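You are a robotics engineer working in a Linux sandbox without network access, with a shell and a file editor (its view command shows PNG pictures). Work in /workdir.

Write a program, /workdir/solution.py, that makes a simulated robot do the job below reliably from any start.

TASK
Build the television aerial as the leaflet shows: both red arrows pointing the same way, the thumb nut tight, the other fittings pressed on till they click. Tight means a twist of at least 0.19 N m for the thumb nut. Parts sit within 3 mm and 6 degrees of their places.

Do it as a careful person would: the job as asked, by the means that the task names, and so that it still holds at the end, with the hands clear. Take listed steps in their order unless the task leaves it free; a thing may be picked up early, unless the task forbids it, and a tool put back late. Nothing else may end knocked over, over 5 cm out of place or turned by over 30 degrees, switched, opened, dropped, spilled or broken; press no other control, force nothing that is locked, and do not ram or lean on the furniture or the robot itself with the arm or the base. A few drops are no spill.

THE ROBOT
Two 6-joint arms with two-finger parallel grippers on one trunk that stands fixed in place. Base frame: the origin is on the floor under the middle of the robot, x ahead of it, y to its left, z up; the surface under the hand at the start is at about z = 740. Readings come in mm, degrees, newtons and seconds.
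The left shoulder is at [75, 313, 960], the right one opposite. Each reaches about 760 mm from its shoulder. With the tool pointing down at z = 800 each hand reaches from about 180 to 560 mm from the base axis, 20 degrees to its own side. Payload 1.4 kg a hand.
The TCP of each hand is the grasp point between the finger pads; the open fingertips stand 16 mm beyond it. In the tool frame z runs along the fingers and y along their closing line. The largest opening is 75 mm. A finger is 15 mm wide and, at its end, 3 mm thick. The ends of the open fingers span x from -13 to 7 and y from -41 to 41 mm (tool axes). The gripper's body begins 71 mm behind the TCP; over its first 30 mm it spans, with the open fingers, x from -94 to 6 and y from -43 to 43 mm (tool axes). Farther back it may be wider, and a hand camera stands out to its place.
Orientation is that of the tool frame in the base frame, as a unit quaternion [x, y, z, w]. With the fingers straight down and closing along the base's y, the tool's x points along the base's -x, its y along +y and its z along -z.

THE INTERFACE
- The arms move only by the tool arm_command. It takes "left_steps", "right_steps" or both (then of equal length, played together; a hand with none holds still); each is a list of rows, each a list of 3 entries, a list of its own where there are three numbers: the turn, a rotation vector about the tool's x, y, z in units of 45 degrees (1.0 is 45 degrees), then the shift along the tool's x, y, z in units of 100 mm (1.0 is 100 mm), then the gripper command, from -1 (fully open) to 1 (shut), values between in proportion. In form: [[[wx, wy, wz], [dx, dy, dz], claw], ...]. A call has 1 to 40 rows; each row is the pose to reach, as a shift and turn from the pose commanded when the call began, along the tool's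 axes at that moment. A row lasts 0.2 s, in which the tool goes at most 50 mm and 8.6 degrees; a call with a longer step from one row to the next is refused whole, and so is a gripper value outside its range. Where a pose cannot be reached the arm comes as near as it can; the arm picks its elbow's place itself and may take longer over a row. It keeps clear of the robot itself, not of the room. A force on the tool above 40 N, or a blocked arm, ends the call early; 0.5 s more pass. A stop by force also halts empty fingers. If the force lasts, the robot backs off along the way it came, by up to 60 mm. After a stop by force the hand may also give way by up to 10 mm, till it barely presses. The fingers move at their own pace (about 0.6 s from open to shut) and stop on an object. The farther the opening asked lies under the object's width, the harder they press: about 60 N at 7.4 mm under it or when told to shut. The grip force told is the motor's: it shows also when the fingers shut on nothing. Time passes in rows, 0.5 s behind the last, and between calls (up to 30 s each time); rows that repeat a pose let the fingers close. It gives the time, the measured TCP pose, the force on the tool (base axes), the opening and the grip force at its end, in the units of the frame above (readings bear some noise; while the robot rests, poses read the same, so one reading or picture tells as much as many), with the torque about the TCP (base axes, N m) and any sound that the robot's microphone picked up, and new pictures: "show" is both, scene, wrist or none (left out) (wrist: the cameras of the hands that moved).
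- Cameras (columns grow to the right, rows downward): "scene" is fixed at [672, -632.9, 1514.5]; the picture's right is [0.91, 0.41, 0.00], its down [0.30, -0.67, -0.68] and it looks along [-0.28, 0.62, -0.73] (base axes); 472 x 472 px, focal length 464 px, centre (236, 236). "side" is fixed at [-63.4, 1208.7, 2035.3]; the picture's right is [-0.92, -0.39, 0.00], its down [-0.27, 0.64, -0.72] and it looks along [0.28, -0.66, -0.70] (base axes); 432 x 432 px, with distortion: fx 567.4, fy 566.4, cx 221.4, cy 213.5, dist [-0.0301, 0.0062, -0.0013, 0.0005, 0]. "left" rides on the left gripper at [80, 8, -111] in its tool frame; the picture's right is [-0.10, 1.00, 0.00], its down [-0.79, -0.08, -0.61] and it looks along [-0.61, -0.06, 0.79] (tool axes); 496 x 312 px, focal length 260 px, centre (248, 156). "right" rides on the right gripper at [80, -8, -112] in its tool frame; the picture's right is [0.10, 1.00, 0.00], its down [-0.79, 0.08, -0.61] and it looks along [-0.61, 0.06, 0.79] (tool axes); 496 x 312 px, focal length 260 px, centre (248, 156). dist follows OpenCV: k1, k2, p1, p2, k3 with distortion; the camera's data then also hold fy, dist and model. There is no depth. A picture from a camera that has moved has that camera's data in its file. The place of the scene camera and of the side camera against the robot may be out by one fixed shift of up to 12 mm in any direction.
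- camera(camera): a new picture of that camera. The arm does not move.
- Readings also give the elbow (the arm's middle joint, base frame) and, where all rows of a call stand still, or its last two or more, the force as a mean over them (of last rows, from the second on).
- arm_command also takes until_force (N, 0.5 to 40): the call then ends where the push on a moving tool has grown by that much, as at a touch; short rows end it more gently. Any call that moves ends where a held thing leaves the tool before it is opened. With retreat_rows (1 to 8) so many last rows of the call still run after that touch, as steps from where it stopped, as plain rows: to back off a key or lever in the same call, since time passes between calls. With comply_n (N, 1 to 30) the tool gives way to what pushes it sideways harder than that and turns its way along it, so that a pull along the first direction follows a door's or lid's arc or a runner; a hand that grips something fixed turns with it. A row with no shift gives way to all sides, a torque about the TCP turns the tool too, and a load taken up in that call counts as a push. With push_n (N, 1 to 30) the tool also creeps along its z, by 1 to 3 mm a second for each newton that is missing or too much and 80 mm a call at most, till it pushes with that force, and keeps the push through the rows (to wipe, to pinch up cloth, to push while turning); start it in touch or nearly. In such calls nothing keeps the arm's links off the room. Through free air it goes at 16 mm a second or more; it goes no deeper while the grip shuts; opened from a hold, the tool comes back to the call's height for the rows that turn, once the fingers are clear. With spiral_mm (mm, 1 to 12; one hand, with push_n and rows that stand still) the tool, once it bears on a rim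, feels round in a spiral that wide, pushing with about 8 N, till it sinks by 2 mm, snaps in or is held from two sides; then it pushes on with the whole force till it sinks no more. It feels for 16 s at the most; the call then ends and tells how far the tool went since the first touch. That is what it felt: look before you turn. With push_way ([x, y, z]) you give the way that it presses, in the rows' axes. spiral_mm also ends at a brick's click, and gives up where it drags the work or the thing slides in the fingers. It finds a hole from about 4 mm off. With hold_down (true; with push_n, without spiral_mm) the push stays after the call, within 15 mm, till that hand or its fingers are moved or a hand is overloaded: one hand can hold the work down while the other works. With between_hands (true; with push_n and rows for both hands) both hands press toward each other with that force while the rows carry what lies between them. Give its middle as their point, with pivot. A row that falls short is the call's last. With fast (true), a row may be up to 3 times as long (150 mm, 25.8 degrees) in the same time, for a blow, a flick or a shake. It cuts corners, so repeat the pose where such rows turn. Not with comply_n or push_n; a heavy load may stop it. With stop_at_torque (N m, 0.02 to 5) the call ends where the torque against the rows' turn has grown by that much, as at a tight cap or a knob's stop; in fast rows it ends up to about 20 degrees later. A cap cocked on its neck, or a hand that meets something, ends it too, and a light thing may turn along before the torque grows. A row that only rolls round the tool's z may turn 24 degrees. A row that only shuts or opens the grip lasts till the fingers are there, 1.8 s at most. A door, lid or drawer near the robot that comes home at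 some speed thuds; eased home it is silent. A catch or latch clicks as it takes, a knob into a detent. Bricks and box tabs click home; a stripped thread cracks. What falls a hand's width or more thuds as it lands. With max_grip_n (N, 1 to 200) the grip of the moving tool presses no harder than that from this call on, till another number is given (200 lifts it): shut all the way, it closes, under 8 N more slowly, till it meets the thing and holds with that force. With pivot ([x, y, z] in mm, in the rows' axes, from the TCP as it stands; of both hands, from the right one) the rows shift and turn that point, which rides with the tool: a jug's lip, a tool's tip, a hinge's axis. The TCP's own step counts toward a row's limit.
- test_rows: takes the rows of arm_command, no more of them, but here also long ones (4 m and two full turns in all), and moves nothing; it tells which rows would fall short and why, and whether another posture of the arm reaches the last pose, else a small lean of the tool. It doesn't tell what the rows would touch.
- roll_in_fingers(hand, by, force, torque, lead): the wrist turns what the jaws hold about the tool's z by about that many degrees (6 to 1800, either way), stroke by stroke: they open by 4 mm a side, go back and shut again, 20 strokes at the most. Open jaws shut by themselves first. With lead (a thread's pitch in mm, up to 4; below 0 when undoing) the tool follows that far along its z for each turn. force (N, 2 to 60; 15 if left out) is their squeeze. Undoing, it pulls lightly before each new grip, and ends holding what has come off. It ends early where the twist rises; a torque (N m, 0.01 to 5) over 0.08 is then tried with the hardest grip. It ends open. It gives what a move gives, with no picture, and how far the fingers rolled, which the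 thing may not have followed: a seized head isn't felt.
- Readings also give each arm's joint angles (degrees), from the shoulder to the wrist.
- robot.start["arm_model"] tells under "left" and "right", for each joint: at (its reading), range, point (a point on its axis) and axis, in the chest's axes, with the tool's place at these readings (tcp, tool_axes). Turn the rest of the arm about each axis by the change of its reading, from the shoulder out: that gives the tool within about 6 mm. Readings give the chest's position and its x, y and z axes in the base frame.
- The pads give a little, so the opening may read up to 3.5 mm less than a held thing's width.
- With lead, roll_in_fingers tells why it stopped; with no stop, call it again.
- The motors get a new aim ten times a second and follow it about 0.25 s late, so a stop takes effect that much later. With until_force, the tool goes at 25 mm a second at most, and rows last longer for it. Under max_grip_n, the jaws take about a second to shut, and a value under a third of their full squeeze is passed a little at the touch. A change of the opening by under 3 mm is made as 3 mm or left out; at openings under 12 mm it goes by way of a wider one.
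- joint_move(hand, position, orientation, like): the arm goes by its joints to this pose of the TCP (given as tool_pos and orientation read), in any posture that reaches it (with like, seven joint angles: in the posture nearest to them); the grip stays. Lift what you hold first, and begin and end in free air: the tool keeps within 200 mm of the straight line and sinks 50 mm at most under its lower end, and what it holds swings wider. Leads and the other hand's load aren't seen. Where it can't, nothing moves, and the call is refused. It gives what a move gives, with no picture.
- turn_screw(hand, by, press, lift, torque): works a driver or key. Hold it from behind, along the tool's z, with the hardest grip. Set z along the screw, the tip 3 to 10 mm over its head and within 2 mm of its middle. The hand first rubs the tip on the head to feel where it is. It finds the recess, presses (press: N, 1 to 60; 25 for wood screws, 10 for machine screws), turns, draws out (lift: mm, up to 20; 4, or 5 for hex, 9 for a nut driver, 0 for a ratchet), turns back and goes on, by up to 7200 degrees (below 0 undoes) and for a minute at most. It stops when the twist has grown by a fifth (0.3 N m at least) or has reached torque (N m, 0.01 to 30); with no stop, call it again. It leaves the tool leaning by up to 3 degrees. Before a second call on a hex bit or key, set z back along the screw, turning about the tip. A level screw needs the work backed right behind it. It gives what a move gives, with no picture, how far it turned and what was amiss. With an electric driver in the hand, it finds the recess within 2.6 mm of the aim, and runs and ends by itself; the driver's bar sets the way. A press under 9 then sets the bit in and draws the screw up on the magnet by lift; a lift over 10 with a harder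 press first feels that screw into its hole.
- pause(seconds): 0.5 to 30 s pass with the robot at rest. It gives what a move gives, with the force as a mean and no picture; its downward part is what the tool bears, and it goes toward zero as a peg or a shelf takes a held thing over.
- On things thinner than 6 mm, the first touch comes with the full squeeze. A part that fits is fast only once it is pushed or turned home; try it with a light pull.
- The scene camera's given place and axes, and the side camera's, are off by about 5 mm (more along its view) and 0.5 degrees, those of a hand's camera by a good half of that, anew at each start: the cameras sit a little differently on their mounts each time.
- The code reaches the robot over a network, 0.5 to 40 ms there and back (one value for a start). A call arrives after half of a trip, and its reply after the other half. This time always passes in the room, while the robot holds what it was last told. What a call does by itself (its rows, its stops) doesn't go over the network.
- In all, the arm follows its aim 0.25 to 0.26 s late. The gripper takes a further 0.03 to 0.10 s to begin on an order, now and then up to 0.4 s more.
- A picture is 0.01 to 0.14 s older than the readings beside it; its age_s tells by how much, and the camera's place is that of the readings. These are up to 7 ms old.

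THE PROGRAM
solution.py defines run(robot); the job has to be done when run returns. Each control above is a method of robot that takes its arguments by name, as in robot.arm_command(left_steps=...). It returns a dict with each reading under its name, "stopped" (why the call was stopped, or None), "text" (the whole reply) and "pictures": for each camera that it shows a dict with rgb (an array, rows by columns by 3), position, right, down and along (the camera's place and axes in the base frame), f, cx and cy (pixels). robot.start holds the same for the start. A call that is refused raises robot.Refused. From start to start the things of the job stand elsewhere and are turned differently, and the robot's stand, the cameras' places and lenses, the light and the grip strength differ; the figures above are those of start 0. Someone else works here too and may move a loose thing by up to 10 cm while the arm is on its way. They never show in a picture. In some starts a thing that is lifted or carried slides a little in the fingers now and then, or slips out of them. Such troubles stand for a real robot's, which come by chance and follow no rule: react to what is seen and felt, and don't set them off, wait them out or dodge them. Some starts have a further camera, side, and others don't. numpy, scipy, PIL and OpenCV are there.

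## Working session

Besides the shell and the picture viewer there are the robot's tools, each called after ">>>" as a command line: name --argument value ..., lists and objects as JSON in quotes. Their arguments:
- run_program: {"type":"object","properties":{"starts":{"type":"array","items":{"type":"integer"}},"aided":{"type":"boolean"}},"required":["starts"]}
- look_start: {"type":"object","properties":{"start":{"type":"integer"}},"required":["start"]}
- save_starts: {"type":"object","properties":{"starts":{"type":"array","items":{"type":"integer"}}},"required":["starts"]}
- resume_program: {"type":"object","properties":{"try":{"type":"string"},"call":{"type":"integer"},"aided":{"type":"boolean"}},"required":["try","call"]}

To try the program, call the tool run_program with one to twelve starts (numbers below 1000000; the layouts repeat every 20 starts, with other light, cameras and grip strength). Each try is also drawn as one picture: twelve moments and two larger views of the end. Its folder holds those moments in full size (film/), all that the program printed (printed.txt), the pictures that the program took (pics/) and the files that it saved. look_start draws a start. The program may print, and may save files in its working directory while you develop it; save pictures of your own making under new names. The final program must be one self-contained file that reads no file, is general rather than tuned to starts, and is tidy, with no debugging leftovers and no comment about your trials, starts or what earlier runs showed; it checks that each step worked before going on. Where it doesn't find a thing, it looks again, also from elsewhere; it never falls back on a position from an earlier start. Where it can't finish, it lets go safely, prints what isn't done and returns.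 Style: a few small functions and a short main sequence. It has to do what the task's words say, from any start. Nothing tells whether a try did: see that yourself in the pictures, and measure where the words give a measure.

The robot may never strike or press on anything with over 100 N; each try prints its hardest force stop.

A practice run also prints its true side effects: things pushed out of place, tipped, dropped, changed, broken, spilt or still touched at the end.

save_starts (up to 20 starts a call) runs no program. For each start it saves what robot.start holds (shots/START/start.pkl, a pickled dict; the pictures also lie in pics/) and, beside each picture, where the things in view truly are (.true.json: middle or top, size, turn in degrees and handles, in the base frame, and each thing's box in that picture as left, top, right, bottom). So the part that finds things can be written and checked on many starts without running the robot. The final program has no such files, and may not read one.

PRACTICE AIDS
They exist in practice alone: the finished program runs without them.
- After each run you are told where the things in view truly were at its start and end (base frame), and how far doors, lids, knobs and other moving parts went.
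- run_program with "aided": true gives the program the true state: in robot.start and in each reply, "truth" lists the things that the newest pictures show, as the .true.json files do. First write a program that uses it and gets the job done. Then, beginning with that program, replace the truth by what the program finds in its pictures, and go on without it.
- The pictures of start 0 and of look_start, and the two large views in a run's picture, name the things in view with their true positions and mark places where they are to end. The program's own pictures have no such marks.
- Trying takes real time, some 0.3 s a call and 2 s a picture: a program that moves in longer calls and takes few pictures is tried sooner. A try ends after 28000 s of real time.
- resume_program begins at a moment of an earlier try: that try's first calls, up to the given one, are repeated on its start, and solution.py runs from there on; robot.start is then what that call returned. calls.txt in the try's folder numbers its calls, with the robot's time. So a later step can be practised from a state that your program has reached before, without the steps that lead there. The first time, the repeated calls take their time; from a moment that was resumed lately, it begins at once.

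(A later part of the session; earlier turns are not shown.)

```bash
cd /workdir; cat src/50_arm.py src/60_world.py src/70_moves.py
```

```text
# ---------------------------------------------------------------- arms

FRICTION = np.array([.1, .15, .15, .12, .12, .15])
STIFFNESS = np.radians([80, 80, 80, 10, 10, 10])
SAG = np.array([0, .23, .1, .75, 1., 0])
EMPTY = 1.5
BEND = np.array([0, -.49, 1, -.51, 0, 0])


def nominal_mount(hand):
    s = SIDE[hand]
    along = unit(np.array([-.6084, -.0599 * s, .7914]))
    right = unit(np.cross([-.7875, -.0775 * s, -.6113], along))
    return frame(np.c_[right, np.cross(along, right), along], (80.2, 7.9 * s, -111.5))


class Arm:
    """One arm. Each true joint angle is the read one plus four errors: play, a fixed offset, a sag
    under the hand's weight and a drift over its range. The arm's base may be shifted too."""

    def __init__(self, robot, hand, state):
        self.robot, self.hand, self.state = robot, hand, state
        self.errors = np.array([0 * SAG, 0 * SAG, SAG, 0 * SAG])
        self.origin, self.mount = np.zeros(3), nominal_mount(hand)
        self.lag, self.way, self.travel = np.zeros(6), np.zeros(6), 0.0
        self.read, self.load, self.claw, self.clicked = None, None, -1.0, False
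        self.view = self.white = self.held = None
        self.take(robot.start)
        self.command, self.target = forward(hand, self.read), self.q

    def take(self, reply):
        x = np.array(reply[self.hand + '_orientation'], float)
        pose = shift(reply[self.hand + '_tool_pos']) @ turn(unit(x[:3]), 2 * np.degrees(np.arctan2(norm(x[:3]), x[3])))
        q = inverse(self.hand, pose)
        if self.read is not None:
            self.travel += np.abs(q - self.read).max()
        self.read, self.reply, self.width = q, reply, reply[self.hand + '_width']
        self.force, self.torque = np.array(reply[self.hand + '_ft_force']), np.array(reply[self.hand + '_torque'])
        self.clicked |= any(line.startswith('heard') and ('snap' in line or 'click' in line) for line in reply['text'].splitlines())
        return reply

    def give(self, q, force, point=(0, 0, 0), torque=(0, 0, 0)):
        """How far the joints' aims must lead for the tool to press with a force at a point of its frame."""
        F = self.frames(q)
        moments = np.cross(apply(F[6], point) - F[:6, :3, 3], force) / 1000 + torque
        return (F[range(6), :3, JOINT_AXES] * moments).sum(1) / STIFFNESS

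    def rebase(self):
        """Works out the commanded pose from the motors' load, after a call that chose its own end."""
        self.stay(4)
        lead = self.give(self.q, -self.force, torque=-self.torque)
        self.command, self.target, self.lag = forward(self.hand, self.read + lead), self.q, np.zeros(6)

    def causes(self, q):
        """What each of the four errors is multiplied by in a posture."""
        F = np.array(chain(self.hand, q))
        arms, axes = apply(F[5], 90 * Z) - F[:6, :3, 3], F[range(6), :3, JOINT_AXES]
        levers = (axes[:, 1] * arms[:, 0] - axes[:, 0] * arms[:, 1] - [0, 350, 300, 0, 0, 0]) / 100
        return np.array([np.ones(6), np.ones(6), levers, (q - [0, 15, 100, 50, 0, 0]) / 60])

    def error(self, q):
        return (self.errors * self.causes(q)).sum(0)

    def frames(self, q):
        return shift(self.origin) @ np.array(chain(self.hand, q))

    def solve(self, G):
        return inverse(self.hand, shift(-self.origin) @ G)

    def leeway(self, q):
        """Degrees left before a joint's limit."""
        read = q - self.errors[1]
        return np.minimum(read - LOW, HIGH - read).min(-1)

    def tool_at(self, read):
        return self.frames(read + self.error(read))[6]

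    @property
    def q(self):
        return self.read + self.error(self.read)

    @property
    def tool(self):
        return self.tool_at(self.read)

    def call(self, rows, show=None, **options):
        if show:
            options['show'] = 'wrist'
        reply = self.take(self.robot.arm_command(**{self.hand + '_steps': rows}, **options))
        if self.load and self.width < max(self.held - 4, EMPTY):
            part, self.load = self.load, None
            self.rebase()
            if self.width > EMPTY:
                self.load, self.held = part, self.width
            raise Astray(part, 'has slipped')
        return reply

    def stay(self, rows=1, **options):
        return self.call([[[0, 0, 0], [0, 0, 0], self.claw]] * rows, **options)

    def send(self, aims, **options):
        """Commands tool poses, one a row, or more where a step is too long. False if the arm fell short."""
        poses = [self.command]
        for aim in aims:
            last = poses[-1]
            n = int(max(np.divide(apart(last, aim), (48, 8.3)))) + 1
            poses += [between(last, aim, (k + 1) / n) for k in range(n)]
        for k in range(1, len(poses), 40):
            steps = [gap(self.command, pose) for pose in poses[k:k + 40]]
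            self.command = poses[k:k + 40][-1]
            reply = self.call([[(np.degrees(g[3:]) / 45).tolist(), (g[:3] / 100).tolist(), self.claw] for g in steps],
                              **(options if k + 40 >= len(poses) else {}))
            if reply['stopped'] or 'out of reach' in reply['text']:
                self.rebase()
                return False
        return True

    def follow(self, targets, free=True, push=(0, 0, 0), point=(0, 0, 0), **options):
        """Runs through true joint angles, allowing for friction. What is out of reach is given up in reach,
        not in height. In free air the arm's lag is measured anew."""
        aims, last, error = [], self.target, self.error(self.read)
        for q in targets:
            self.way, last = np.where(np.abs(q - last) > .04, np.sign(q - last), self.way), q
            error = self.error(q - error)
            aim = q - error + self.lag + FRICTION * self.way + self.give(q, push, point)
            aim += max(0, LOW[2] - aim[2]) * BEND
            aims.append(forward(self.hand, np.clip(aim, LOW, HIGH)))
        self.target = last
        if not self.send(aims, **options):
            return False
        if free:
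            miss = np.abs(last - self.q).max()
            self.lag = self.lag + .6 * (last - self.q) / max(1, miss)
            self.lag /= max(1, np.abs(self.lag).max() / 1.8)
            return miss < 2.5
        return True

    def glide(self, *legs, **options):
        """Moves the tool through straight legs, each a number of rows and the pose that it ends in."""
        poses = [self.frames(self.target)[6]]
        for rows, goal in legs:
            poses += [between(poses[-1], goal, (k + 1) / rows) for k in range(rows)]
        return self.follow(self.solve(np.array(poses[1:])), **options)

    def line(self, goal, pace=12.0, **options):
        """Moves the tool straight to a pose, by at most `pace` mm a row."""
        distance, angle = apart(self.frames(self.target)[6], goal)
        if not (distance < 80 and angle < 45):
            raise Trouble('the %s hand is far from where it should be' % self.hand)
        return self.glide((int(max(distance / pace, angle / min(6, pace / 2))) + 1, goal), (1, goal), **options)

    def bear(self, force, point=(0, 0, 0), torque=(0, 0, 0), rows=3, **options):
        """Stays where it is and presses with a force at a point; with no force it comes to rest."""
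        self.target = self.q
        aim = forward(self.hand, self.read + self.lag + self.give(self.q, force, point, torque))
        return self.send([between(self.command, aim, min(1, (k + 1) / rows)) for k in range(rows + 1)], **options)

    def relax(self, **options):
        return self.bear((0, 0, 0), **options)

    def sweep(self, path, **options):
        """Moves through postures by the joints, easing into each."""
        targets = []
        for a, b in zip(path, path[1:]):
            stations = [forward(self.hand, q) for q in np.linspace(a, b, 7)]
            distance, angle = np.max([apart(A, B) for A, B in zip(stations, stations[1:])], 0) * 6
            n = int(max(distance / 36, angle / 7)) + 1
            targets += [a + (b - a) * t for t in np.r_[np.arange(1, n) / n, 1 - .35 / n, 1]]
        return self.follow(targets + targets[-1:], **options)

    def set_opening(self, width):
        self.claw = float(np.clip(1 - width / 37.5, -1, 1))

    def open(self, width, **options):
        self.set_opening(width)
        return self.stay(**options)


# ---------------------------------------------------------------- where things are

PLAY = .13
BEAM = Shape().box(400, 880, 780, 852, x=-47, see=0)
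TRUNK = as_boxes(np.array([cuboid((-100, -448, 775), (162, 448, 859)), cuboid((-100, -85, 850), (110, 85, 1500))]))
BENCH = Shape().box(1000, 2400, TABLE - 50, TABLE, x=600, see=0)


class World:
    """A Kalman filter over the arms' joint errors, the cameras' mounts and the poses of the parts."""

    def __init__(self, robot):
        self.robot, self.parts, self.area, self.fence = robot, make_kit(), None, np.zeros((0, 8, 3))
        self.arms = [Arm(robot, hand, 33 * k) for k, hand in enumerate(SIDE)]
        for k, part in enumerate(self.parts.values()):
            part.state = 66 + 6 * k
        self.P = np.zeros((66 + 6 * len(self.parts),) * 2)
        for arm in self.arms:
            k = slice(arm.state, arm.state + 33)
            self.P[k, k] = np.diag(np.r_[[PLAY] * 6, 1, 1, 1, 3, 3, 3.5, .4 * SAG + .02, [.25] * 6, [15] * 3,
                                         3, 3, 4, np.radians([.3] * 3)] ** 2)
            usual = inverse(arm.hand, pointing((350, 250 * SIDE[arm.hand], 820)))
            self.correct(self.swing(arm, usual, arm.frames(usual)[6])[:3], np.eye(3) / 5 ** 2, np.zeros(3))

    def reset(self, k, covariance):
        self.P[k:k + 6] = self.P[:, k:k + 6] = 0
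        self.P[k:k + 6, k:k + 6] = covariance

    def loosen(self, part, covariance):
        self.P[part.state:part.state + 6, part.state:part.state + 6] += covariance

    def jostle(self, slid, turned):
        """After a touch the foot may have slid and turned, and the boom may have swung in its play."""
        self.loosen(self.parts['foot'], spread(slid, slid, 0, 0, 0, turned))
        if self.parts['boom'].fitted:
            self.loosen(self.parts['boom'], spread(.2, .2, .05, .2, .2, .6 if self.parts['nut'].fitted else 1.5))

    def put(self, part, pose, covariance, holder=None):
        part.pose, part.holder = pose, holder
        self.reset(part.state, covariance)

    def known(self):
        return [part for part in self.parts.values()
                if all(link.pose is not None for link in part.lineage() if isinstance(link, Part))]

    def where(self, thing):
        if isinstance(thing, Arm):
            return thing.tool
        return self.where(thing.holder) @ thing.pose if thing.holder else thing.pose

    def middle(self, part):
        return apply(self.where(part), part.middle)

    def forget(self, part):
        """Strikes a part off the map. The hands still keep out of the room that it may have been moved to."""
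        if part.pose is not None:
            corners = self.boxes(self.group(part)).reshape(-1, 3)
            part.last = self.middle(part)
            part.shadow = None if part.holder else cuboid(corners.min(0) - (90, 90, 0), corners.max(0) + (90, 90, 0))
        part.pose = part.holder = None

    def group(self, root):
        """The parts that move with a part or an arm."""
        return [part for part in self.known() if root in part.lineage()]

    def ground(self, points):
        """The height of what a thing would lie on: the table, a board or the foot."""
        z = np.full(np.shape(points)[:-1], TABLE)
        for part in self.known():
            if part.seat is None and not part.holder:
                inside = (np.abs(apply(inv(part.pose), points))[..., :2] < part.body.max(0)[:2]).all(-1)
                z = np.where(inside, TABLE + part.body[:, 2].max(), z)
        return z

    def boxes(self, parts, back=np.eye(4)):
        return np.concatenate([np.zeros((0, 8, 3))] + [apply(back @ self.where(part), part.shape.boxes) for part in parts])

    def swing(self, arm, read, pose):
        """How a pose that rides on a hand changes with the state."""
        J, back = np.zeros((6, len(self.P))), inv(pose)
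        joints = np.transpose([adjoint(back @ F)[:, 3 + a] for F, a in zip(arm.frames(read + arm.error(read)), JOINT_AXES)])
        J[:, arm.state:arm.state + 24] = np.radians(np.tile(joints, 4)) * arm.causes(read).ravel()
        J[:3, arm.state + 24:arm.state + 27] = back[:3, :3]
        return J

    def sensitivity(self, view, part):
        """How a part's pose, as a camera saw it, changes with the state."""
        pose, k = self.where(part), view.arm.state
        J = -self.swing(view.arm, view.read, pose)
        J[:, k + 27:k + 33] = -adjoint(inv(pose) @ view.camera)
        for link in part.lineage():
            if isinstance(link, Arm):
                J += self.swing(link, link.read, pose)
            else:
                J[:, link.state:link.state + 6] = adjoint(inv(pose) @ self.where(link))
        return J

    def correct(self, J, H, g):
        """Takes in a measurement given by its information H and its pull g."""
        K = self.P @ J.T @ np.linalg.inv(np.eye(len(H)) + H @ J @ self.P @ J.T)
        self.P -= K @ H @ J @ self.P
        self.P = (self.P + self.P.T) / 2
        d = K @ g
        for arm in self.arms:
            errors, origin, mount = np.split(d[arm.state:arm.state + 33], [24, 27])
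            arm.errors, arm.origin = arm.errors + errors.reshape(4, 6), arm.origin + origin
            arm.mount = arm.mount @ step(mount)
        for part in self.known():
            part.pose = part.pose @ step(d[part.state:part.state + 6])

    def touch(self, part, read):
        """Takes in that a held part stood on the rim of its seat when the arm had these readings."""
        pose, J = part.holder.tool_at(read) @ part.pose, np.zeros((6, len(self.P)))
        excess = (inv(self.where(part.base) @ part.seat) @ pose)[2, 3] - part.depth
        for sign, start in ((1, part), (-1, part.base)):
            for link in start.lineage():
                if isinstance(link, Arm):
                    J += self.swing(link, read, pose)
                else:
                    J[:, link.state:link.state + 6] = sign * adjoint(inv(pose) @ self.where(link))
        self.loosen(part, spread(0, 0, abs(excess) / 2, 0, 0, 0))
        self.correct(J[2:3], np.eye(1) / .5 ** 2, np.array([-excess / .5 ** 2]))

    def age(self, arm):
        """An arm's play changes as it travels."""
        keep, k = np.exp(-arm.travel / 40), slice(arm.state, arm.state + 6)
        arm.errors[0], arm.travel = arm.errors[0] * keep, 0.0
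        self.P[k] *= keep
        self.P[:, k] *= keep
        self.P[k, k] += np.eye(6) * PLAY ** 2 * (1 - keep ** 2)

    def obstacles(self, arm, without=(), now=False):
        """What an arm has to keep clear of, with the other arm at rest or where it is now."""
        bodies = [BENCH.boxes, BEAM.boxes, self.fence]
        bodies += [[part.shadow] for part in self.parts.values() if part.sought and part.pose is None and part.shadow is not None]
        for other in self.arms:
            if other is not arm:
                hand = np.array([cuboid(B.min(0), B.max(0)) for B in self.hand(other)])
                bodies.append(self.bodies(other, other.q if now else rest(other.hand), hand))
        loose = [part for part in self.known() if part not in without and part.holder not in self.arms]
        return as_boxes(np.concatenate(bodies + [self.boxes(loose)]))

    def bodies(self, arm, q, hand=None):
        frames = arm.frames(q)
        hand = self.hand(arm) if hand is None else hand
        return np.r_[apply(frames[6], hand), [apply(frames[3], WRIST), apply(frames[2], FOREARM)]]

    def room(self, arm, q, hand, boxes):
        """The least gap between an arm in a posture and the things round it, the robot itself included."""
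        F = chain(arm.hand, q - arm.error(q))
        own = as_boxes(np.array([apply(F[0], POST), apply(F[1], UPPER_ARM)]))
        own = [np.concatenate(pair) for pair in zip(own, TRUNK)]
        return min(separation(self.bodies(arm, q, hand), boxes), 2 * separation(apply(F[6], hand[:10]), own) + 3)

    def hand(self, arm):
        return np.r_[hand_bodies(arm.width), self.boxes(self.group(arm), inv(arm.tool))]

    # ------------------------------------------------------------ seeing

    def picture(self, arm):
        pictures = arm.reply.pop('pictures', None) or {}
        if arm.hand not in pictures:
            pictures = self.robot.camera(camera=arm.hand)['pictures']
        view = View(pictures[arm.hand])
        view.arm, view.read, view.hand = arm, arm.read, hand_shape(arm.width)
        for each in self.arms:
            self.age(each)
        arm.view = view
        return self.refresh(view)

    def recall(self, view):
        """Goes back to an earlier picture, when the arm's play was another."""
        if view is not view.arm.view:
            view.arm.view, view.arm.travel = view, np.inf
            self.age(view.arm)
        return self.refresh(view)

    def snapshot(self):
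        return (self.P.copy(), [(arm.errors.copy(), arm.origin, arm.mount, arm.view) for arm in self.arms],
                [(part.pose, part.holder) for part in self.parts.values()])

    def go_back(self, snapshot):
        self.P = snapshot[0].copy()
        for arm, (errors, *others) in zip(self.arms, snapshot[1]):
            arm.errors, arm.origin, arm.mount, arm.view = errors.copy(), *others
        for part, (pose, holder) in zip(self.parts.values(), snapshot[2]):
            part.pose, part.holder = pose, holder

    def refresh(self, view):
        """Works out anew where the camera is and what stands in its way."""
        arm = view.arm
        view.camera = arm.tool_at(view.read) @ arm.mount
        view.screens, back = [], inv(view.camera)
        view.screen(view.hand, inv(arm.mount), 1.2)
        view.screen(BEAM, back, 4)
        for part in self.known():
            view.screen(part.shape, back @ self.where(part), .5 if part.seat is not None else -1.5)
        return view

    def measure(self, view, shape, C0, J, slack=1.0):
        """Fits a shape that is expected at C0. Gives the fit's quality, its size and its correction."""
        S = J @ self.P @ J.T * slack ** 2 + spread(.15, .15, .15, .1, .1, .1)
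        points, normals, _ = view.outline(shape, C0)
        if len(points) < 12:
            return 0, 0, None
        G = view.jacobian(C0, points, normals)
        doubt, start = np.sqrt(((G @ S) * G).sum(1).mean()), C0
        if doubt > 2:
            axis, rolls = unit(apply(C0, points).mean(0)), np.arange(-8, 9, 2) if doubt > 6 else [0]
            start = max((view.slide(shape, turn(axis, roll) @ C0, 3 * doubt) for roll in rolls), key=lambda s: s[0])[1]
        prior = np.linalg.inv(S * 2)
        C, H, quality, n = view.fit(shape, C0, prior, (7, 4, 3, 2) if doubt > 2 else (4, 2.5, 2), start)
        sight = points.mean(0) - inv(C)[:3, 3]
        width = view.pixels(apply(C, points)).std(0).mean()
        blur = spread(.15, .15, .2 + .3 * norm(sight) / width, .15, .15, .15, about=shift(points.mean(0)) @ aligning(Z, unit(sight)))
        floor = np.linalg.inv(np.eye(6) + H @ blur)
        return quality, n, (J, floor @ H, floor @ (H + prior) @ gap(C0, C))

    def track(self, view, part, least=.5, slack=1.0):
        """Corrects the state by what a picture shows of a part. Gives the share of its outline
        that was found, and the number of points looked for."""
        self.recall(view)
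        quality, n, correction = self.measure(view, part.shape, inv(view.camera) @ self.where(part),
                                              self.sensitivity(view, part), slack)
        if n < 12:
            return 0, 0
        if quality > least:
            self.correct(*correction)
            self.refresh(view)
        return quality, n

    def right_way_round(self, view, part):
        """Log odds from a picture that a part lies as it is thought to, and not with its ends swapped."""
        C = inv(self.refresh(view).camera) @ self.where(part)
        return sum(view.marked(part.shape, C, *cue) - view.marked(part.shape, part.flipped(C), *cue) for cue in part.cues)

    def find_mount(self, view):
        """The fingers in the picture tell how the camera sits on the hand."""
        arm, J = view.arm, np.zeros((6, len(self.P)))
        J[:, arm.state + 27:arm.state + 33] = -adjoint(arm.mount)
        prior = np.linalg.inv(J @ self.P @ J.T * 2 + spread(.2, .2, .2, .1, .1, .1))
        screens, view.screens = view.screens, []
        C, H, quality, n = view.fit(view.hand, inv(arm.mount), prior, (12, 8, 5, 3, 2))
        if quality > .4:
            floor = np.linalg.inv(np.eye(6) + H @ spread(.3, .3, .3, .15, .15, .15))
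            self.correct(J, floor @ H, floor @ (H + prior) @ gap(inv(arm.mount), C))
        self.refresh(view)
        return quality


# ---------------------------------------------------------------- getting about

def lifted(arm, q, z):
    """A posture with the tool raised to a height, and drawn in as far as that needs."""
    G = arm.frames(q)[6]
    G[2, 3] = max(G[2, 3], z)
    inward = unit((shoulder(arm.hand) - G[:3, 3]) * [1, 1, 0])
    Q = arm.solve(np.array([shift(inward * d) @ G for d in range(0, 200, 10)]))
    return np.clip(Q[np.argmax((Q[:, 2] > 40) & (Q[:, 3] < 88))], LOW + 5 + arm.errors[1], HIGH - 5 + arm.errors[1])


def rest(hand):
    return inverse(hand, pointing((270, 420 * SIDE[hand], 1000), 25 * SIDE[hand], 10))


def route(world, arm, goal):
    """Postures that lead to the goal posture with room to spare."""
    boxes, hand, start = world.obstacles(arm, now=True), world.hand(arm), arm.q
    ends = [world.room(arm, q, hand, boxes) for q in (start, goal)]

    def margin(path, enough):
        steps = [np.linspace(a, b, int(norm((b - a) * [8, 8, 6, 4, 3, 3]) / 14) + 2)[1:] for a, b in zip(path, path[1:])]
        postures, worst = np.concatenate(steps), FAR
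        for k in np.random.default_rng(0).permutation(len(postures)):
            need = min(24, ends[0] - 1 + 1.5 * k, ends[1] - 1 + 1.5 * (len(postures) - 1 - k))
            room = world.room(arm, postures[k], hand, boxes)
            worst = min(worst, room - need, 100 * (room - min(*ends, 6) + 1.5))
            if worst < enough:
                break
        return worst

    heights = [forward(arm.hand, q)[2, 3] for q in (start, goal)]
    paths = [[start, goal]]
    for z in sorted([min(heights) + 30, *(max(heights) + np.array([0, 35, 70, 110, 160, 220]))]):
        up, down = lifted(arm, start, z), lifted(arm, goal, z)
        paths += [[start, up, goal], [start, down, goal], [start, up, down, goal]]
    paths += [[start, path[1], rest(arm.hand), path[2], goal] for path in paths[3::3]]
    best, chosen = -25, None
    for path in paths:
        value = margin(path, best)
        if value > best:
            best, chosen = value, path
        if best >= 0:
            break
    if chosen is None:
        raise Trouble('no free way for the %s arm' % arm.hand)
    return [q for k, q in enumerate(chosen) if k == 0 or np.abs(q - chosen[k - 1]).max() > .3 or k == len(chosen) - 1]


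def go(world, arm, q, **options):
    """Takes an arm through free air to a posture."""
    for _ in range(3):
        if arm.sweep(route(world, arm, q), **options):
            return
        arm.rebase()
        if norm(arm.force) > 10:
            break
    raise Trouble('the %s arm was stopped on its way' % arm.hand)


def travel(world, arm, goal, **options):
    """Takes an arm to a posture or a tool pose, with the other arm out of the way."""
    for other in world.arms:
        if other is not arm and np.abs(other.q - rest(other.hand)).max() > 12:
            go(world, other, rest(other.hand))
    go(world, arm, arm.solve(goal) if goal.ndim == 2 else goal, **options)


def effort(arm, Q):
    return norm((Q - arm.q) * [1, 1, .7, .5, .5, .4])


def viewpoint(world, arm, point, distance, unlike, facing, room):
    """A posture whose camera has a clear view of a point: from another direction than those
    in `unlike`, and as much along the line `facing` as may be. Gives its price too."""
    sight = unit(np.array([-.33, 0, .94]))
    poses = np.array([pointing((0, 0, 0), yaw, pitch) for yaw in range(-180, 180, 15) for pitch in (-20, -5, 10, 25, 40)])
    spans = np.repeat([1, 1.2, 1.5, 2], len(poses))
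    poses = np.tile(poses, (4, 1, 1))
    ways = poses[:, :3, :3] @ sight
    poses[:, :3, 3] = point - ways * distance * spans[:, None] - poses[:, :3, :3] @ arm.mount[:3, 3]
    Q = arm.solve(poses)
    cost = effort(arm, Q) + 200 * spans + 40 * np.abs(ways[:, 2] + .88) - 300 * np.minimum(np.abs(ways @ facing), .6)
    for other in unlike:
        cost += 200 * np.exp(-(norm(ways - other) / .45) ** 2)
    boxes, hand = world.obstacles(arm), world.hand(arm)
    tall = [(BEAM, np.eye(4))] + [(p.shape, inv(world.where(p))) for p in world.known()
                                  if arm not in p.lineage() and norm(world.where(p)[:2, 3] - point[:2]) > 20]
    for k in np.argsort(cost):
        eye = apply(poses[k], arm.mount[:3, 3])
        if arm.leeway(Q[k]) > 7 and world.room(arm, Q[k], hand, boxes) > room and not any(
                hidden(S.solids, apply(M, eye), apply(M, [point - 30 * ways[k]]), 10)[0] for S, M in tall):
            return cost[k] + norm(point - shoulder(arm.hand)) / 2, arm, Q[k], ways[k]
    return np.inf, arm, None, None


def look_at(world, point, distance, unlike, arms=None, facing=0 * Z, room=20):
    """Takes a picture of a point, if it can be seen; its direction is added to the list `unlike`."""
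    _, arm, q, way = min((viewpoint(world, arm, point, distance, unlike, facing, room) for arm in arms or world.arms),
                         key=lambda option: option[0])
    if q is None:
        return None
    travel(world, arm, q, show=True)
    unlike.append(way)
    return picture(world, arm)


def picture(world, arm):
    """The newest picture of a hand's camera, tied to the big things in it."""
    view = world.picture(arm)
    for part in world.known():
        if part.seat is None:
            world.track(view, part, .58)
    return view
```

```bash
cd /workdir; cat exp/common.py exp/dbg.py exp/r1.py; ls runs | tail -20; ls tools exp; cat lg seg rp par
```

```text
import pickle
NAMES={'aerial foot':'foot','aerial boom':'boom','aerial mast':'mast','dipole lid':'lid','gain knob':'knob','loop dipole':'dipole','reflector grid':'reflector','thick washer':'washer','thumb nut':'nut'}
def truths(reply):
    out={}
    for t in reply.get('truth') or []:
        n=NAMES.get(t['name'])
        if 'director' in t['name']: n={v:k for k,v in ROD_LENGTHS.items()}[int(round(t['size'][1]))]
        if n: out[n]=t
    return out
def truth_pose(n,t):
    M=shift(*t['centre'][:2],t['foot_top_z'][0])@turn(Z,t['yaw'])
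    if n=='boom': M=M@shift(-3,0,0)
    return M
LOG=[]
def keep(view,tag,**k):
    a=view.arm
    LOG.append(dict(rgb=view.rgb,f=view.f,cx=view.centre[0]+.5,cy=view.centre[1]+.5,hand=a.hand,read=a.read.copy(),q=a.q.copy(),mount=a.mount.copy(),camera=view.camera.copy(),width=a.width,tag=tag,truth=truths(a.reply),t=a.reply['t'],**k))
def dump(): pickle.dump(LOG,open('log.pkl','wb'))
np.set_printoptions(precision=2,suppress=True,linewidth=170)
def aided_start(robot,views=6):
    w=World(robot); th=truths(robot.start)
    for a in w.arms:
        v=w.picture(a); print('mount',w.find_mount(v))
    for n,t in th.items(): w.put(w.parts[n],truth_pose(n,t),spread(.4,.4,.2,.05,.05,.4) if n=='foot' else spread(1.5,1.5,.3,.3,.3,1))
    foot=w.parts['foot']
    for a in w.arms:
        travel(w,a,rest(a.hand))
    for a in w.arms:
        dirs=[]
        for k in range(views):
            v=look_at(w,a,foot.pose[:3,3]+[0,0,30],260 if k<2 else 200,dirs,room=35 if k<2 else 20)
            if k<3: w.find_mount(v)
            q=w.track(v,foot); keep(v,'foot',quality=q)
        print(a.hand,q,a.errors[1],a.origin)
        travel(w,a,rest(a.hand))
    return w,th
CALLS=[]
_call=Arm.call
def _logged(self,rows,show=None,**o):
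    r=_call(self,rows,show,**o); h=self.hand
    CALLS.append(dict(hand=h,cmd=inverse(h,self.command),read=self.read.copy(),F=np.array(r[h+'_ft_force']),T=np.array(r[h+'_torque']),t=r['t'],n=len(rows),o=o,stopped=r['stopped'],way=self.way.copy(),width=self.width,joints=r.get(h+'_joint angles'),text=[l for l in r['text'].split('\n') if not l.startswith(('t:','left_','right_','chest','truth'))]))
    return r
Arm.call=_logged
def dump(): pickle.dump(LOG,open('log.pkl','wb')); pickle.dump(CALLS,open('calls.pkl','wb'))
import glob
def save(w,tag='',**more):
    t=max(a.reply['t'] for a in w.arms)
    ref=lambda v:('@arm',v.hand) if isinstance(v,Arm) else ('@part',v.name) if isinstance(v,Part) else v
    S=dict(P=w.P,more=more,tag=tag,arms=[{k:ref(v) for k,v in vars(a).items() if k not in('robot','reply')} for a in w.arms],
           parts={n:{k:ref(v) for k,v in vars(p).items() if k not in('shape','ways','turns','middle')} for n,p in w.parts.items()},
           world={k:v for k,v in vars(w).items() if k not in('robot','arms','parts','P','views')})
    pickle.dump(S,open('state_%.1f.pkl'%t,'wb')); print('SAVED',tag,'%.1f'%t)
def restore(robot):
    fs=sorted(glob.glob('/workdir/runs/*/state_%.1f.pkl'%robot.start['t']))
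    if not fs: return None
    S=pickle.load(open(fs[-1],'rb')); w=World(robot); w.P=S['P']; print('RESTORED',fs[-1],S['tag'])
    A={a.hand:a for a in w.arms}
    un=lambda v:(A if v[0]=='@arm' else w.parts)[v[1]] if isinstance(v,tuple) and len(v)==2 and isinstance(v[0],str) and v[0][:1]=='@' else v
    for a,d in zip(w.arms,S['arms']): vars(a).update({k:un(v) for k,v in d.items()})
    for n,d in S['parts'].items(): vars(w.parts[n]).update({k:un(v) for k,v in d.items()})
    vars(w).update(S['world']); w.more=S['more']
    return w
import time,traceback
W=[None]
def now(): return max(a.reply['t'] for a in W[0].arms)
D=np.array([1,1,1,57.3,57.3,57.3])
OUT=[]
import resource,signal
def _alarm(*a): raise TimeoutError('wall clock')
if not globals().get('LOUD'):
    try: resource.setrlimit(resource.RLIMIT_DATA,(1300<<20,1300<<20)); signal.signal(signal.SIGALRM,_alarm); signal.alarm(2700)
    except Exception as e: print('no guard',e)
T0=time.time()
def say(*a):
    if time.time()-T0>2700: raise TimeoutError('wall clock')
    OUT.append(' '.join(map(str,('%6.1f'%now(),*a))))
    if not globals().get('LOUD'): open('log.txt','a').write(OUT[-1]+'\n')
    if globals().get('LOUD'): print(OUT[-1],flush=True)
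TAPE=[]
class Recorder:
    def __init__(s,robot): s.robot=robot; s.start=robot.start; s.Refused=robot.Refused; s.note('start',{},robot.start)
    def note(s,name,k,r):
        c=dict(r); c['pictures']={n:{**p,'rgb':cv2.imencode('.png',p['rgb'])[1]} for n,p in (r.get('pictures') or {}).items() if n in SIDE}
        TAPE.append((name,k,c)); return r
    def __getattr__(s,name): return lambda **k:s.note(name,k,getattr(s.robot,name)(**k))
def dump():
    if globals().get('LOUD'): return
    print('rss %d MB cpu %d s wall %d s'%(resource.getrusage(0).ru_maxrss>>10,time.process_time(),time.time()-T0))
    pickle.dump(TAPE,open('tape.pkl','wb')); open('log.txt','w').write('\n'.join(OUT)+'\n')
    pickle.dump(LOG,open('log.pkl','wb'))
TH={}
_take=Arm.take
def _tk(self,reply):
    TH.update(truths(reply)); r=_take(self,reply)
    x=[l for l in reply['text'].split('\n') if l.startswith('heard')]
    if W[0] and (reply.get('stopped') or x or 'out of reach' in reply['text']): say('   !',self.hand,reply.get('stopped'),x,'out of reach' in reply['text'],self.force,self.width)
    return r
Arm.take=_tk
def centre(w,p):
    B=p.shape.boxes.reshape(-1,3); return apply(w.where(p),(B.min(0)+B.max(0))/2)
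def tru(n):
    t=TH.get(n); return t and 'T(%d %d %d y%d t%d z%d)'%(*t['centre'],t['yaw'],t['tilt'],t['foot_top_z'][0])
def est(w,p):
    if p not in w.known(): return p.name+':none'
    M=w.where(p); return '%s(%d %d %d y%d t%d)'%(p.name,*np.rint(centre(w,p)),round(yaw_of(M)),round(np.degrees(np.arccos(np.clip(M[2,2],-1,1)))))
def wrap(name,after=None,before=None):
    f=globals()[name]
    def g(*a,**k):
        if before: before(*a,**k)
        t=time.process_time(); r=f(*a,**k); g.cpu=time.process_time()-t
        if after: after(r,*a,**k)
        return r
    globals()[name]=g
QS=[]
_track=World.track
def _tr(self,view,part,*a,**k):
    r=_track(self,view,part,*a,**k); QS.append((part.name[:4],r[0])); return r
World.track=_tr
_pic=World.picture
def _pc(self,arm):
    v=_pic(self,arm); QS.clear(); keep(v,'',poses={p.name:self.where(p) for p in self.known()},white=arm.white); LOG[-1]['rgb']=cv2.imencode('.png',v.rgb)[1]; return v
World.picture=_pc
def stamp():
    w=W[0]
    if LOG and w:
        a=w.arms[LOG[-1]['hand']=='right']; LOG[-1].update(after={p.name:w.where(p) for p in w.known()},cam2=a.tool@a.mount,mount=a.mount)
_c2=Arm.call
def _call2(self,*a,**k):
    if LOG and 'after' not in LOG[-1]: stamp()
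    return _c2(self,*a,**k)
Arm.call=_call2
def qs(): return '#%d '%(len(LOG)-1)+' '.join('%s%.2f'%q for q in dict(QS).items() if q[1] and q[0] not in('fitt','rod '))
def seat_of(world,part):
    now=world.where(part); seat=min(world.where(part.base)@part.seat@part.turns,key=lambda M:apart(M,now)[1])
    return seat@turn(Z,yaw_of(inv(seat)@now)) if len(part.turns)>2 else seat
def err(w,p): return gap(seat_of(w,p),w.where(p))*D
wrap('survey',lambda r,w:say('survey',*[est(w,p) for p in w.parts.values()]))
wrap('examine',lambda r,w,p:say('examine',r,est(w,p),tru(p.name),'#%d'%(len(LOG)-1),FIT[0] and 'q%.2f lead%.2f odds%.1f n%d'%(FIT[0].quality,min(FIT[0].lead,9),FIT[0].odds,len(FIT[0].views))) or FIT.__setitem__(0,None))
FIT=[None]; wrap('find',lambda r,*a,**k:FIT.__setitem__(0,r))
REH=[0]
def _plan(R,w,p):
    r=R[0]
    if not REH[0] and r: say('plan',p.name,r.arm.hand,'final' if r.settled is None else ('stage',r.target[:3,3].round(),round(r.settled[2,2],1)),r.width,r.openings,r.arm.solve(w.where(p)@r.grip).round(),r.arm.solve(r.target@r.grip).round(),'cpu%.1f'%plan.cpu)
wrap('plan',_plan)
wrap('choose_place',lambda r,*a:(REH.__setitem__(0,0),say('place',a[-1],r,'cpu%.0f'%choose_place.cpu)),lambda *a:REH.__setitem__(0,1))
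wrap('recover',None,lambda w,p,t:say('TROUBLE',t,est(w,p),tru(p.name)))
wrap('holds_fast',lambda r,p:say('  fast',r,err(W[0],p),tru(p.name)))
wrap('twist',lambda r,w,a,g,y,l,**o:o.get('free',1) or say('  twist',round(y[0]),round(y[-1]),round(l,1),a.torque,a.force,tru('nut')))
wrap('confirm',lambda r,w,p:say('  confirm',r,qs(),err(w,p)))
wrap('see',lambda r,w,a,*p,**k:p and not a.load and say('  see',qs()))
wrap('see_load',lambda r,w,a,*p:say('  load',qs(),gap(a.grip0,a.load.pose)*D,a.width))
wrap('take_hold',lambda r,w,a,p,g:(setattr(a,'grip0',p.pose),say('  hold',a.width,a.force,gap(inv(g),p.pose)*D)))
def rel(w,p):
    B=w.parts['boom'] if p.base.name in('boom','dipole') else w.parts['foot']; b=B.name
    if p.name not in TH or b not in TH: return ''
    return 'estErr',(centre(w,p)-centre(w,B)-np.subtract(TH[p.name]['centre'],TH[b]['centre'])).round(1)
_sl=see_load
def see_load(w,a,*o):
    _sl(w,a,*o)
    if o: OUT[-1]+=' '+str(rel(w,a.load)[1:])
wrap('hover',lambda r,w,p,g:say('  above',miss(w,p,g)*D,(p.holder.target-p.holder.q)))
wrap('goes_in',None,lambda w,p,*x:say('  wiped',err(w,p),p.holder.force))
_touch=World.touch
def _tc(w,p,e):
    a=err(w,p); _touch(w,p,e); say('  rim',a[:3],'->',err(w,p)[:3],p.holder.force)
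World.touch=_tc
if globals().get('LOUD'):
    _fo=Arm.follow; Arm.follow=lambda *a,**k:_fo(*a,**k) or True
wrap('enter',lambda r,w,p,*a:say('  entered',err(w,p),p.holder.force))
wrap('press_home',lambda r,w,p:say('  pressed',r,err(W[0],p)))
wrap('fit_on',lambda r,w,p,*l:say('SITS',est(w,p),tru(p.name),err(w,p)))
wrap('slide_foot',lambda r,w,path,a,g,*x:say('slid',a.hand,path[0],path[-1],'slant%d'%np.degrees(np.arccos(-g[2,2])),est(w,w.parts['foot']),tru('foot')))
def save(w,tag=''):
    S=dict(P=w.P,area=w.area,fence=w.fence,tag=tag,TH=TH,arms=[{k:v for k,v in vars(a).items() if k not in('robot','reply','view','load')} for a in w.arms],
           parts={n:(p.pose,p.last,getattr(p.holder,'name',None),p.fitted) for n,p in w.parts.items()})
    say('SAVED',tag,'call',len(TAPE)-1)
    if not globals().get('LOUD'): pickle.dump(S,open('state_%.1f.pkl'%now(),'wb'))
def load_state(w,f):
    S=pickle.load(open(f,'rb')); w.P,w.area,w.fence=S['P'],S['area'],S['fence']; TH.update(S['TH'])
    for a,d in zip(w.arms,S['arms']): vars(a).update(d)
    for n,(pose,last,h,*f) in S['parts'].items(): p=w.parts[n]; p.pose,p.last,p.holder,p.fitted=pose,last,h and w.parts[h],f[0] if f else bool(h)
    return S['tag']
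def restore(robot):
    w=W[0]=World(robot if globals().get('LOUD') else Recorder(robot)); fs=sorted(glob.glob('/workdir/runs/*/state_%.1f.pkl'%robot.start['t']))
    fs=[f for f in fs if pickle.load(open(f,'rb')).get('key')==robot.start['left_tool_pos']+robot.start['right_tool_pos'] or abs(np.subtract(pickle.load(open(f,'rb'))['arms'][1]['read'],w.arms[1].read)).max()<.3]
    return w,(load_state(w,fs[-1]) if fs else None)
def run(robot):
    try:
        w,tag=restore(robot); K=w.parts
        steps=[('survey',lambda:survey(w))]+[(n,lambda n=n:persist(w,K[n],move)) for n in ORDER]; steps.insert(2,('foot',lambda:persist(w,K['foot'],bring_foot)))
        names=[s[0] for s in steps]
        for n,f in steps[names.index(tag)+1 if tag else 0:names.index(LAST)+1]: f(); save(w,n)
        if 'after' in globals(): after(w)
        stand_clear(w)
    except Exception as e: globals()['T0']+=100; say(''.join(l for l in traceback.format_exc().splitlines(True) if '^^' not in l)); print(repr(e))
    finally: dump()
LAST='white'
036_start24
036_start25
037_start20
037_start21
037_start22
037_start23
037_start26
037_start27
037_start28
038_start21
039_start26
039_start27
039_start29
039_start30
039_start31
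039_start32
039_start33
039_start34
040_start29
041_start31
exp:
common.py
d2.py
data.py
dbg.py
dith.py
e1.py
e2.py
e3.py
e4.py
e5.py
e6.py
e7.py
e8.py
e9.py
fric.py
k.py
k2.py
r1.py
self.py
t1.py
t2.py
t3.py
x1.py
x2.py

tools:
armfit.py
b.py
base.py
cal.py
calls.py
clicks.py
crop.py
ed.py
ekf.py
fall.py
fb.py
fing.py
fq.py
kin.py
lib.py
models.py
mont.py
ortho.py
p.py
q.py
refl.py
replay.py
shape.py
show.py
st.py
stiff.py
sum.py
tab.py
tab2.py
vis.py
#!/bin/bash
# lg start [tail]
d=$(dirname $(ls /workdir/runs/*_start$1/log.txt | tail -1)); echo "== $d"; grep -v "^ *[0-9.]* survey" $d/log.txt | grep -v '^  File\|^    [a-z~]\|^Traceback' | tail -${2:-1000} | sed 's/  */ /g; s/\[ /[/g' | cut -c1-${3:-190}
#!/bin/bash
# seg start from-pattern to-pattern [width]
/workdir/lg $1 5000 ${4:-150} | awk -v a="$2" -v b="$3" '$0~a{f=1} f{print} f&&$0~b{exit}' | grep -v "SAVED\|^==" | sed 's/(array(\[/E[/; s/\]),)/]/; s/,//g; s/\. / /g; s/\.\]/]/g'
#!/bin/bash
# rp pattern starts... : replays
p=$1; shift; export OMP_NUM_THREADS=1 OPENBLAS_NUM_THREADS=1
printf '%s\n' "$@" | xargs -P2 -I{} sh -c "python /workdir/tools/replay.py \$(echo {} | tr @ ' ') > /tmp/rp_{}.txt 2>&1"
for s in "$@"; do echo "== $s"; grep "$p\|END\|Error\|Trouble" /tmp/rp_$s.txt | grep -v '^  File\|^    [a-z~]' | sed 's/  */ /g; s/\[ /[/g' | cut -c1-${W:-150}; done
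#!/bin/bash
# par script args... : splits args over two processes
export OMP_NUM_THREADS=1 OPENBLAS_NUM_THREADS=1
s=$1; shift; a=(); b=(); k=0; for x in "$@"; do if ((k++%2)); then b+=($x); else a+=($x); fi; done
python $s ${a[@]} > /tmp/o1 2>&1 & python $s ${b[@]} > /tmp/o2 2>&1; wait; cat /tmp/o1 /tmp/o2
```

```bash
cd /workdir; cat src/10_geometry.py src/20_shapes.py; ./seg 31 "plan lid" "SAVED lid" 170 | head -70
```

```text
"""Builds the set-top aerial with two arms, guided by the cameras on the hands.

Lengths are in mm, angles in degrees, poses are 4 x 4 matrices in the base frame.
"""
import itertools

import cv2
import numpy as np

TABLE = 740.0
BOARD = 748.0
X, Y, Z = np.eye(3)


class Trouble(Exception):
    """Something didn't go as it should."""


class Astray(Trouble):
    """A part is no longer where it was thought to be."""

    def __init__(self, part, how="isn't where it was"):
        super().__init__('the %s %s' % (part.name, how))
        self.part = part


# ---------------------------------------------------------------- poses

def frame(R=np.eye(3), p=(0, 0, 0)):
    M = np.eye(4)
    M[:3, :3], M[:3, 3] = R, p
    return M


def shift(*p):
    return frame(p=np.ravel(p))


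def turn(axis, degrees=1.0):
    return frame(cv2.Rodrigues(np.radians(degrees) * np.asarray(axis, float))[0])


def inv(M):
    return frame(M[:3, :3].T, -M[:3, :3].T @ M[:3, 3])


def apply(M, points):
    return np.asarray(points, float) @ M[:3, :3].T + M[:3, 3]


def norm(v):
    return np.sqrt((np.asarray(v) ** 2).sum(-1))


def unit(v):
    return v / (norm(v)[..., None] + 1e-12)


def step(v):
    """The pose made of a shift and a rotation vector in radians."""
    return frame(cv2.Rodrigues(v[3:])[0], v[:3])


def gap(A, B):
    """The step that leads from pose A to pose B, in the axes of A."""
    D = inv(A) @ B
    return np.concatenate([D[:3, 3], cv2.Rodrigues(D[:3, :3])[0][:, 0]])


def apart(A, B):
    """Distance and angle between two poses."""
    g = gap(A, B)
    return norm(g[:3]), np.degrees(norm(g[3:]))


def between(A, B, t):
    return A @ step(gap(A, B) * t)


def adjoint(M):
    """Carries a small step from the frame M into the frame that M is given in."""
    A = np.zeros((6, 6))
    A[:3, :3] = A[3:, 3:] = M[:3, :3]
    A[:3, 3:] = np.cross(M[:3, 3], M[:3, :3].T).T
    return A


def spread(*sigmas, about=np.eye(4)):
    """Covariance of a pose from six deviations, taken in the frame `about`."""
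    A = adjoint(about) * np.concatenate([sigmas[:3], np.radians(sigmas[3:])])
    return A @ A.T


def yaw_of(M):
    return np.degrees(np.arctan2(M[1, 0], M[0, 0]))


def aligning(a, b):
    """The least turn that takes direction a to direction b."""
    axis = np.cross(a, b)
    return turn(unit(axis), np.degrees(np.arctan2(norm(axis), np.dot(a, b))))


def pointing(p, yaw=0, pitch=0, lean=0):
    """A tool at p with its fingers down, then pitched forward and leant sideways."""
    return shift(p) @ turn(Z, yaw) @ turn(Y, 180 - pitch) @ turn(X, lean)


# ---------------------------------------------------------------- arm model

SIDE = {'left': 1, 'right': -1}
LOW = np.array([-148, -88, 33, -88, -88, -118.])
HIGH = np.array([148, 118, 175, 88, 88, 118.])
JOINT_AXES = (2, 1, 1, 1, 0, 2)
LINKS = ((20, 0, 0), (0, 0, 264), (-60, 0, 245), (0, 0, 74), (0, 0, 0))
TCP = shift(44, 0, 166.6)


def shoulder(hand):
    return np.array([60, 300 * SIDE[hand], 960.])


def chain(hand, q):
    """The frames of the six joints, and the tool's."""
    M, frames = np.eye(4), []
    for link, axis, angle in zip((shoulder(hand),) + LINKS, JOINT_AXES, np.radians(q)):
        A, i, j = shift(link), (axis + 1) % 3, (axis + 2) % 3
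        A[i, i] = A[j, j] = np.cos(angle)
        A[j, i], A[i, j] = np.sin(angle), -np.sin(angle)
        M = M @ A
        frames.append(M)
    return frames + [M @ TCP]


def forward(hand, q):
    return chain(hand, q)[-1]


def inverse(hand, G):
    """Joint angles for one tool pose or a stack of them; out of reach the elbow is straight."""
    R = G[..., :3, :3]
    W = G[..., :3, 3] - R @ TCP[:3, 3] - shoulder(hand)
    azimuth = np.arctan2(W[..., 1], W[..., 0])
    c, s = np.cos(azimuth)[..., None], np.sin(azimuth)[..., None]
    out, side = c * R[..., 0, :] + s * R[..., 1, :], c * R[..., 1, :] - s * R[..., 0, :]
    pitch = np.arctan2(out[..., 2], R[..., 2, 2]) % (2 * np.pi)
    a = norm(W[..., :2]) - 20 - 74 * np.sin(pitch)
    b = W[..., 2] - 74 * np.cos(pitch)
    fore = np.hypot(60, 245)
    bend = np.arccos(np.clip((a * a + b * b - 264 ** 2 - fore ** 2) / (2 * 264 * fore), -1, 1))
    upper = np.arctan2(a, b) - np.arctan2(fore * np.sin(bend), 264 + fore * np.cos(bend))
    elbow = bend + np.arctan2(60, 245)
    return np.degrees(np.stack([azimuth, upper, elbow, pitch - upper - elbow,
                                -np.arcsin(np.clip(side[..., 2], -1, 1)),
                                np.arctan2(side[..., 0], side[..., 1])], -1))


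# ---------------------------------------------------------------- shapes

def rect(a, b, z, x=0, y=0, r=0):
    """The corners of a level rectangle, rounded by r."""
    arc = np.linspace(0, 1, 9 if r > 8 else 4 if r else 1)
    return np.array([[x + i * (a / 2 - r) + r * np.cos(t), y + j * (b / 2 - r) + r * np.sin(t), z]
                     for k, (i, j) in enumerate(((1, 1), (-1, 1), (-1, -1), (1, -1)))
                     for t in (k + arc) * np.pi / 2])


def ring(d, z, x=0, y=0):
    t = np.linspace(0, 2 * np.pi, 32 if d > 12 else 16, endpoint=False)
    return np.c_[x + d / 2 * np.cos(t), y + d / 2 * np.sin(t), z + 0 * t]


def cuboid(low, high):
    (x, y, _), (a, b, _) = np.add(low, high) / 2, np.subtract(high, low)
    return np.r_[rect(a, b, low[2], x, y), rect(a, b, high[2], x, y)]


class Shape:
    """Convex solids, with the edges that a camera can see of them and a box round each."""

    def __init__(self):
        self.solids, self.boxes, self.edges = [], np.zeros((0, 8, 3)), np.zeros((0, 14))

    def loft(self, *rings, skip=(), see=1.0, solid=True):
        V = np.array(rings, float)
        W, middle = np.roll(V, -1, 1), V.mean((0, 1))
        N = unit(np.cross(W[1:] - V[:-1], V[1:] - W[:-1]))
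        N *= np.sign(((V[1:] + W[:-1] - 2 * middle) * N).sum(-1))[..., None]
        caps = []
        for R in (V[0], V[-1]):
            n = unit(np.cross(R - R.mean(0), np.roll(R, -1, 0) - R.mean(0)).sum(0))
            caps.append(n * np.sign(n @ (R[0] - middle)))
        faces = np.r_[N.reshape(-1, 3), caps]
        if solid:
            self.solids.append(np.c_[faces, -(V.reshape(-1, 3) @ faces.T).max(0)])
        self.boxes = np.r_[self.boxes, [cuboid(V.min((0, 1)), V.max((0, 1)))]]
        if see:
            bands = np.concatenate([[0 * N[0] + caps[0]], N, [0 * N[0] + caps[1]]])
            for k in sorted(set(range(len(V))) - set(skip)):
                self.add(V[k], W[k], bands[k], bands[k + 1], see)
            for k in range(len(N)):
                self.add(V[k], V[k + 1], N[k], np.roll(N[k], 1, 0), see)
        return self

    def add(self, a, b, n1, n2, weight, sharp=False):
        self.edges = np.r_[self.edges, np.c_[a, b, n1, n2, ((n1 * n2).sum(1) < .8) | sharp, np.full(len(a), weight)]]

    def mark(self, outline, normal=Z, see=1.0):
        """An outline that is printed on a face, or a hole in it."""
        R = np.array(outline, float)
        self.add(R, np.roll(R, -1, 0), 0 * R + normal, 0 * R + normal, see, True)
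        return self

    def box(self, a, b, z0, z1, x=0, y=0, r=0, **options):
        return self.loft(rect(a, b, z0, x, y, r), rect(a, b, z1, x, y, r), **options)

    def disc(self, d, z0, z1, x=0, y=0, **options):
        return self.loft(ring(d, z0, x, y), ring(d, z1, x, y), **options)

    def bar(self, d, a, b, **options):
        R = apply(aligning(Z, unit(np.subtract(b, a))), ring(d, 0))
        return self.loft(R + a, R + b, **options)


def finger_rings(width, stroke=0):
    for s in (1, -1):
        yield [np.array([[6.8, s * (width / 2 + inner), z], [6.8, s * ((width + stroke) / 2 + outer), z],
                         [far, s * ((width + stroke) / 2 + outer), z], [far, s * (width / 2 + inner), z]])
               for far, inner, outer, z in ((-4.7, -.2, 2.6, 15.8), (-28.4, .8, 7.2, -10.3),
                                            (-57.9, 2.9, 20.95, -43.25), (-94, 3, 26, -58))]


def hand_shape(width):
    """What a hand's camera sees of its own gripper."""
    S = Shape().box(110, max(2 * width + 52, 100) if width < 25 else width + 52, -110, -59, x=-46, see=0)
    for R in finger_rings(width):
        S.loft(*R[:2], skip=(1,)).loft(*R[1:3], skip=(0, 1)).loft(*R[2:], see=0)
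    return S


def hand_bodies(width, stroke=0):
    """Fingers, palm, motor, camera stalk and camera, each by its eight corners in the tool frame.
    The fingers take up all the room that they need to open by `stroke`."""
    half = max(46, (width + stroke) / 2 + 27)
    return np.array([np.r_[a, b] for R in finger_rings(width, stroke) for a, b in zip(R, R[1:])] + [
        cuboid((-95, -half, -92), (9, half, -57)), cuboid((-95, -30, -200), (-14, 30, -92)),
        cuboid((-14, -12, -134), (80, 12, -122)), cuboid((70, -22, -143), (108, 22, -101))])


WRIST = cuboid((-100, -32, -30), (32, 32, 104))
FOREARM = cuboid((-92, -35, 0), (-28, 35, 270))
UPPER_ARM = cuboid((-50, -55, 0), (50, 55, 264))
POST = cuboid((-60, -60, -110), (60, 60, 55))
FAR = 40.0


def as_boxes(bodies):
    """Middles, axes and half sizes of cuboids given by their corners."""
    spans = (bodies[:, [0, 0, 4]] - bodies[:, [1, 3, 0]]) / 2
    return bodies.mean(1), unit(spans).transpose(0, 2, 1), norm(spans)


def separation(bodies, boxes):
    """The least gap between eight-cornered bodies and boxes, up to FAR; negative if they overlap."""
    middle, axes, half = boxes
    V = (bodies[:, None] - middle[:, None]) @ axes
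    rough = np.maximum(V.min(2) - half, -half - V.max(2)).max(-1)
    i, j = np.nonzero(rough < FAR)
    if not len(i):
        return FAR
    V = V[i, j]
    E = V[:, [1, 3, 4, 5, 6, 7]] - V[:, [0, 0, 0, 1, 2, 3]]
    A = np.concatenate([np.cross(E[:, [0, 0, 1, 0, 1]], E[:, [1, 2, 3, 4, 5]]),
                        np.cross(E[:, :, None], np.eye(3)).reshape(-1, 18, 3)], 1)
    size = norm(A)
    D, extent = A @ V.transpose(0, 2, 1), (np.abs(A) * half[j, None]).sum(-1)
    fine = np.where(size > 1e-3, (np.maximum(D.min(2), -D.max(2)) - extent) / (size + 1e-9), -1e3)
    return min(FAR, np.maximum(rough[i, j], fine.max(1)).min())
 724.7 plan lid right final 47.8 [63.8 63.8] [-3 28 122 20 -1 -3] [30 35 74 65 -8 -48] cpu0.0
 728.0 see #99 foot0.61 lid0.66
 729.4 see #100 foot0.52 lid0.62
 733.6 hold 46.8 [-1.5 0 0.1] [-0.46 -0 0.16 -0 -0.03 0 ]
 736.1 load #101 foot0.51 lid0.51 [-0.44 0.1 -0.13 0.17 0.61 -0.06] 46.8
 743.8 load #102 foot0.79 boom0.76 dipo0.59 lid0.71 [-0.29 0.13 -0.13 0.38 -0.42 0.07] 46.8 E[0.1 1.4 -1.5]
 745.6 load #103 foot0.75 boom0.69 dipo0.47 lid0.74 [-0.26 0.13 -0.23 0.36 -0.51 0.05] 46.8 E[-0.1 0.7 -0.7]
 749.2 above [0.05 0.31 -0.06 0.02 0.09 0.03] [0.06 0.03 -0.06 0.09 0.06 0.07]
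 752.0 wiped [-1.45 0.72 0.48 0.3 0.43 -0.01] [1.5 0.1 3.7]
 764.0 pressed False [-0.82 0.17 -0.13 1.57 0.75 0.13]
 764.0 entered [-0.82 0.17 -0.13 1.57 0.75 0.13] [-0.4 -0.6 3.2]
 767.1 confirm True #104 foot0.64 boom0.72 dipo0.68 lid0.91 [0.1 -0.23 2.16 0.04 -0.13 -0.29]
 767.1 TROUBLE the lid isn't home lid(440 -100 898 y78 t1) T(441 -102 898 y78 t0 z891)
 770.0 plan lid right final 47.8 [63.8 63.8] [33 42 63 75 -1 -46] [33 42 64 75 -1 -46] cpu0.1
 771.4 see #105 foot0.69 boom0.71 dipo0.38 lid0.84
 773.0 see #106 foot0.74 boom0.65 dipo0.40 lid0.83
 777.4 hold 47.2 [-1 -1.6 0 ] [0.23 -0 0.87 -0 -0.08 0 ]
 788.1 pressed False [-0.61 -1.25 1.39 0.62 2.63 -0.7 ]
 790.8 fast True [-1.32 -1.24 1.72 0.81 3.05 -0.7 ] T(442 -102 898 y78 t1 z891)
 793.6 confirm True #107 foot0.72 boom0.68 dipo0.50 lid0.76 [-0.16 -0 -0.33 0.07 1.29 -0.4 ]
 793.6 SITS lid(440 -100 896 y78 t2) T(441 -102 898 y78 t0 z891) [-0.16 -0 -0.33 0.07 1.29 -0.4 ]
```

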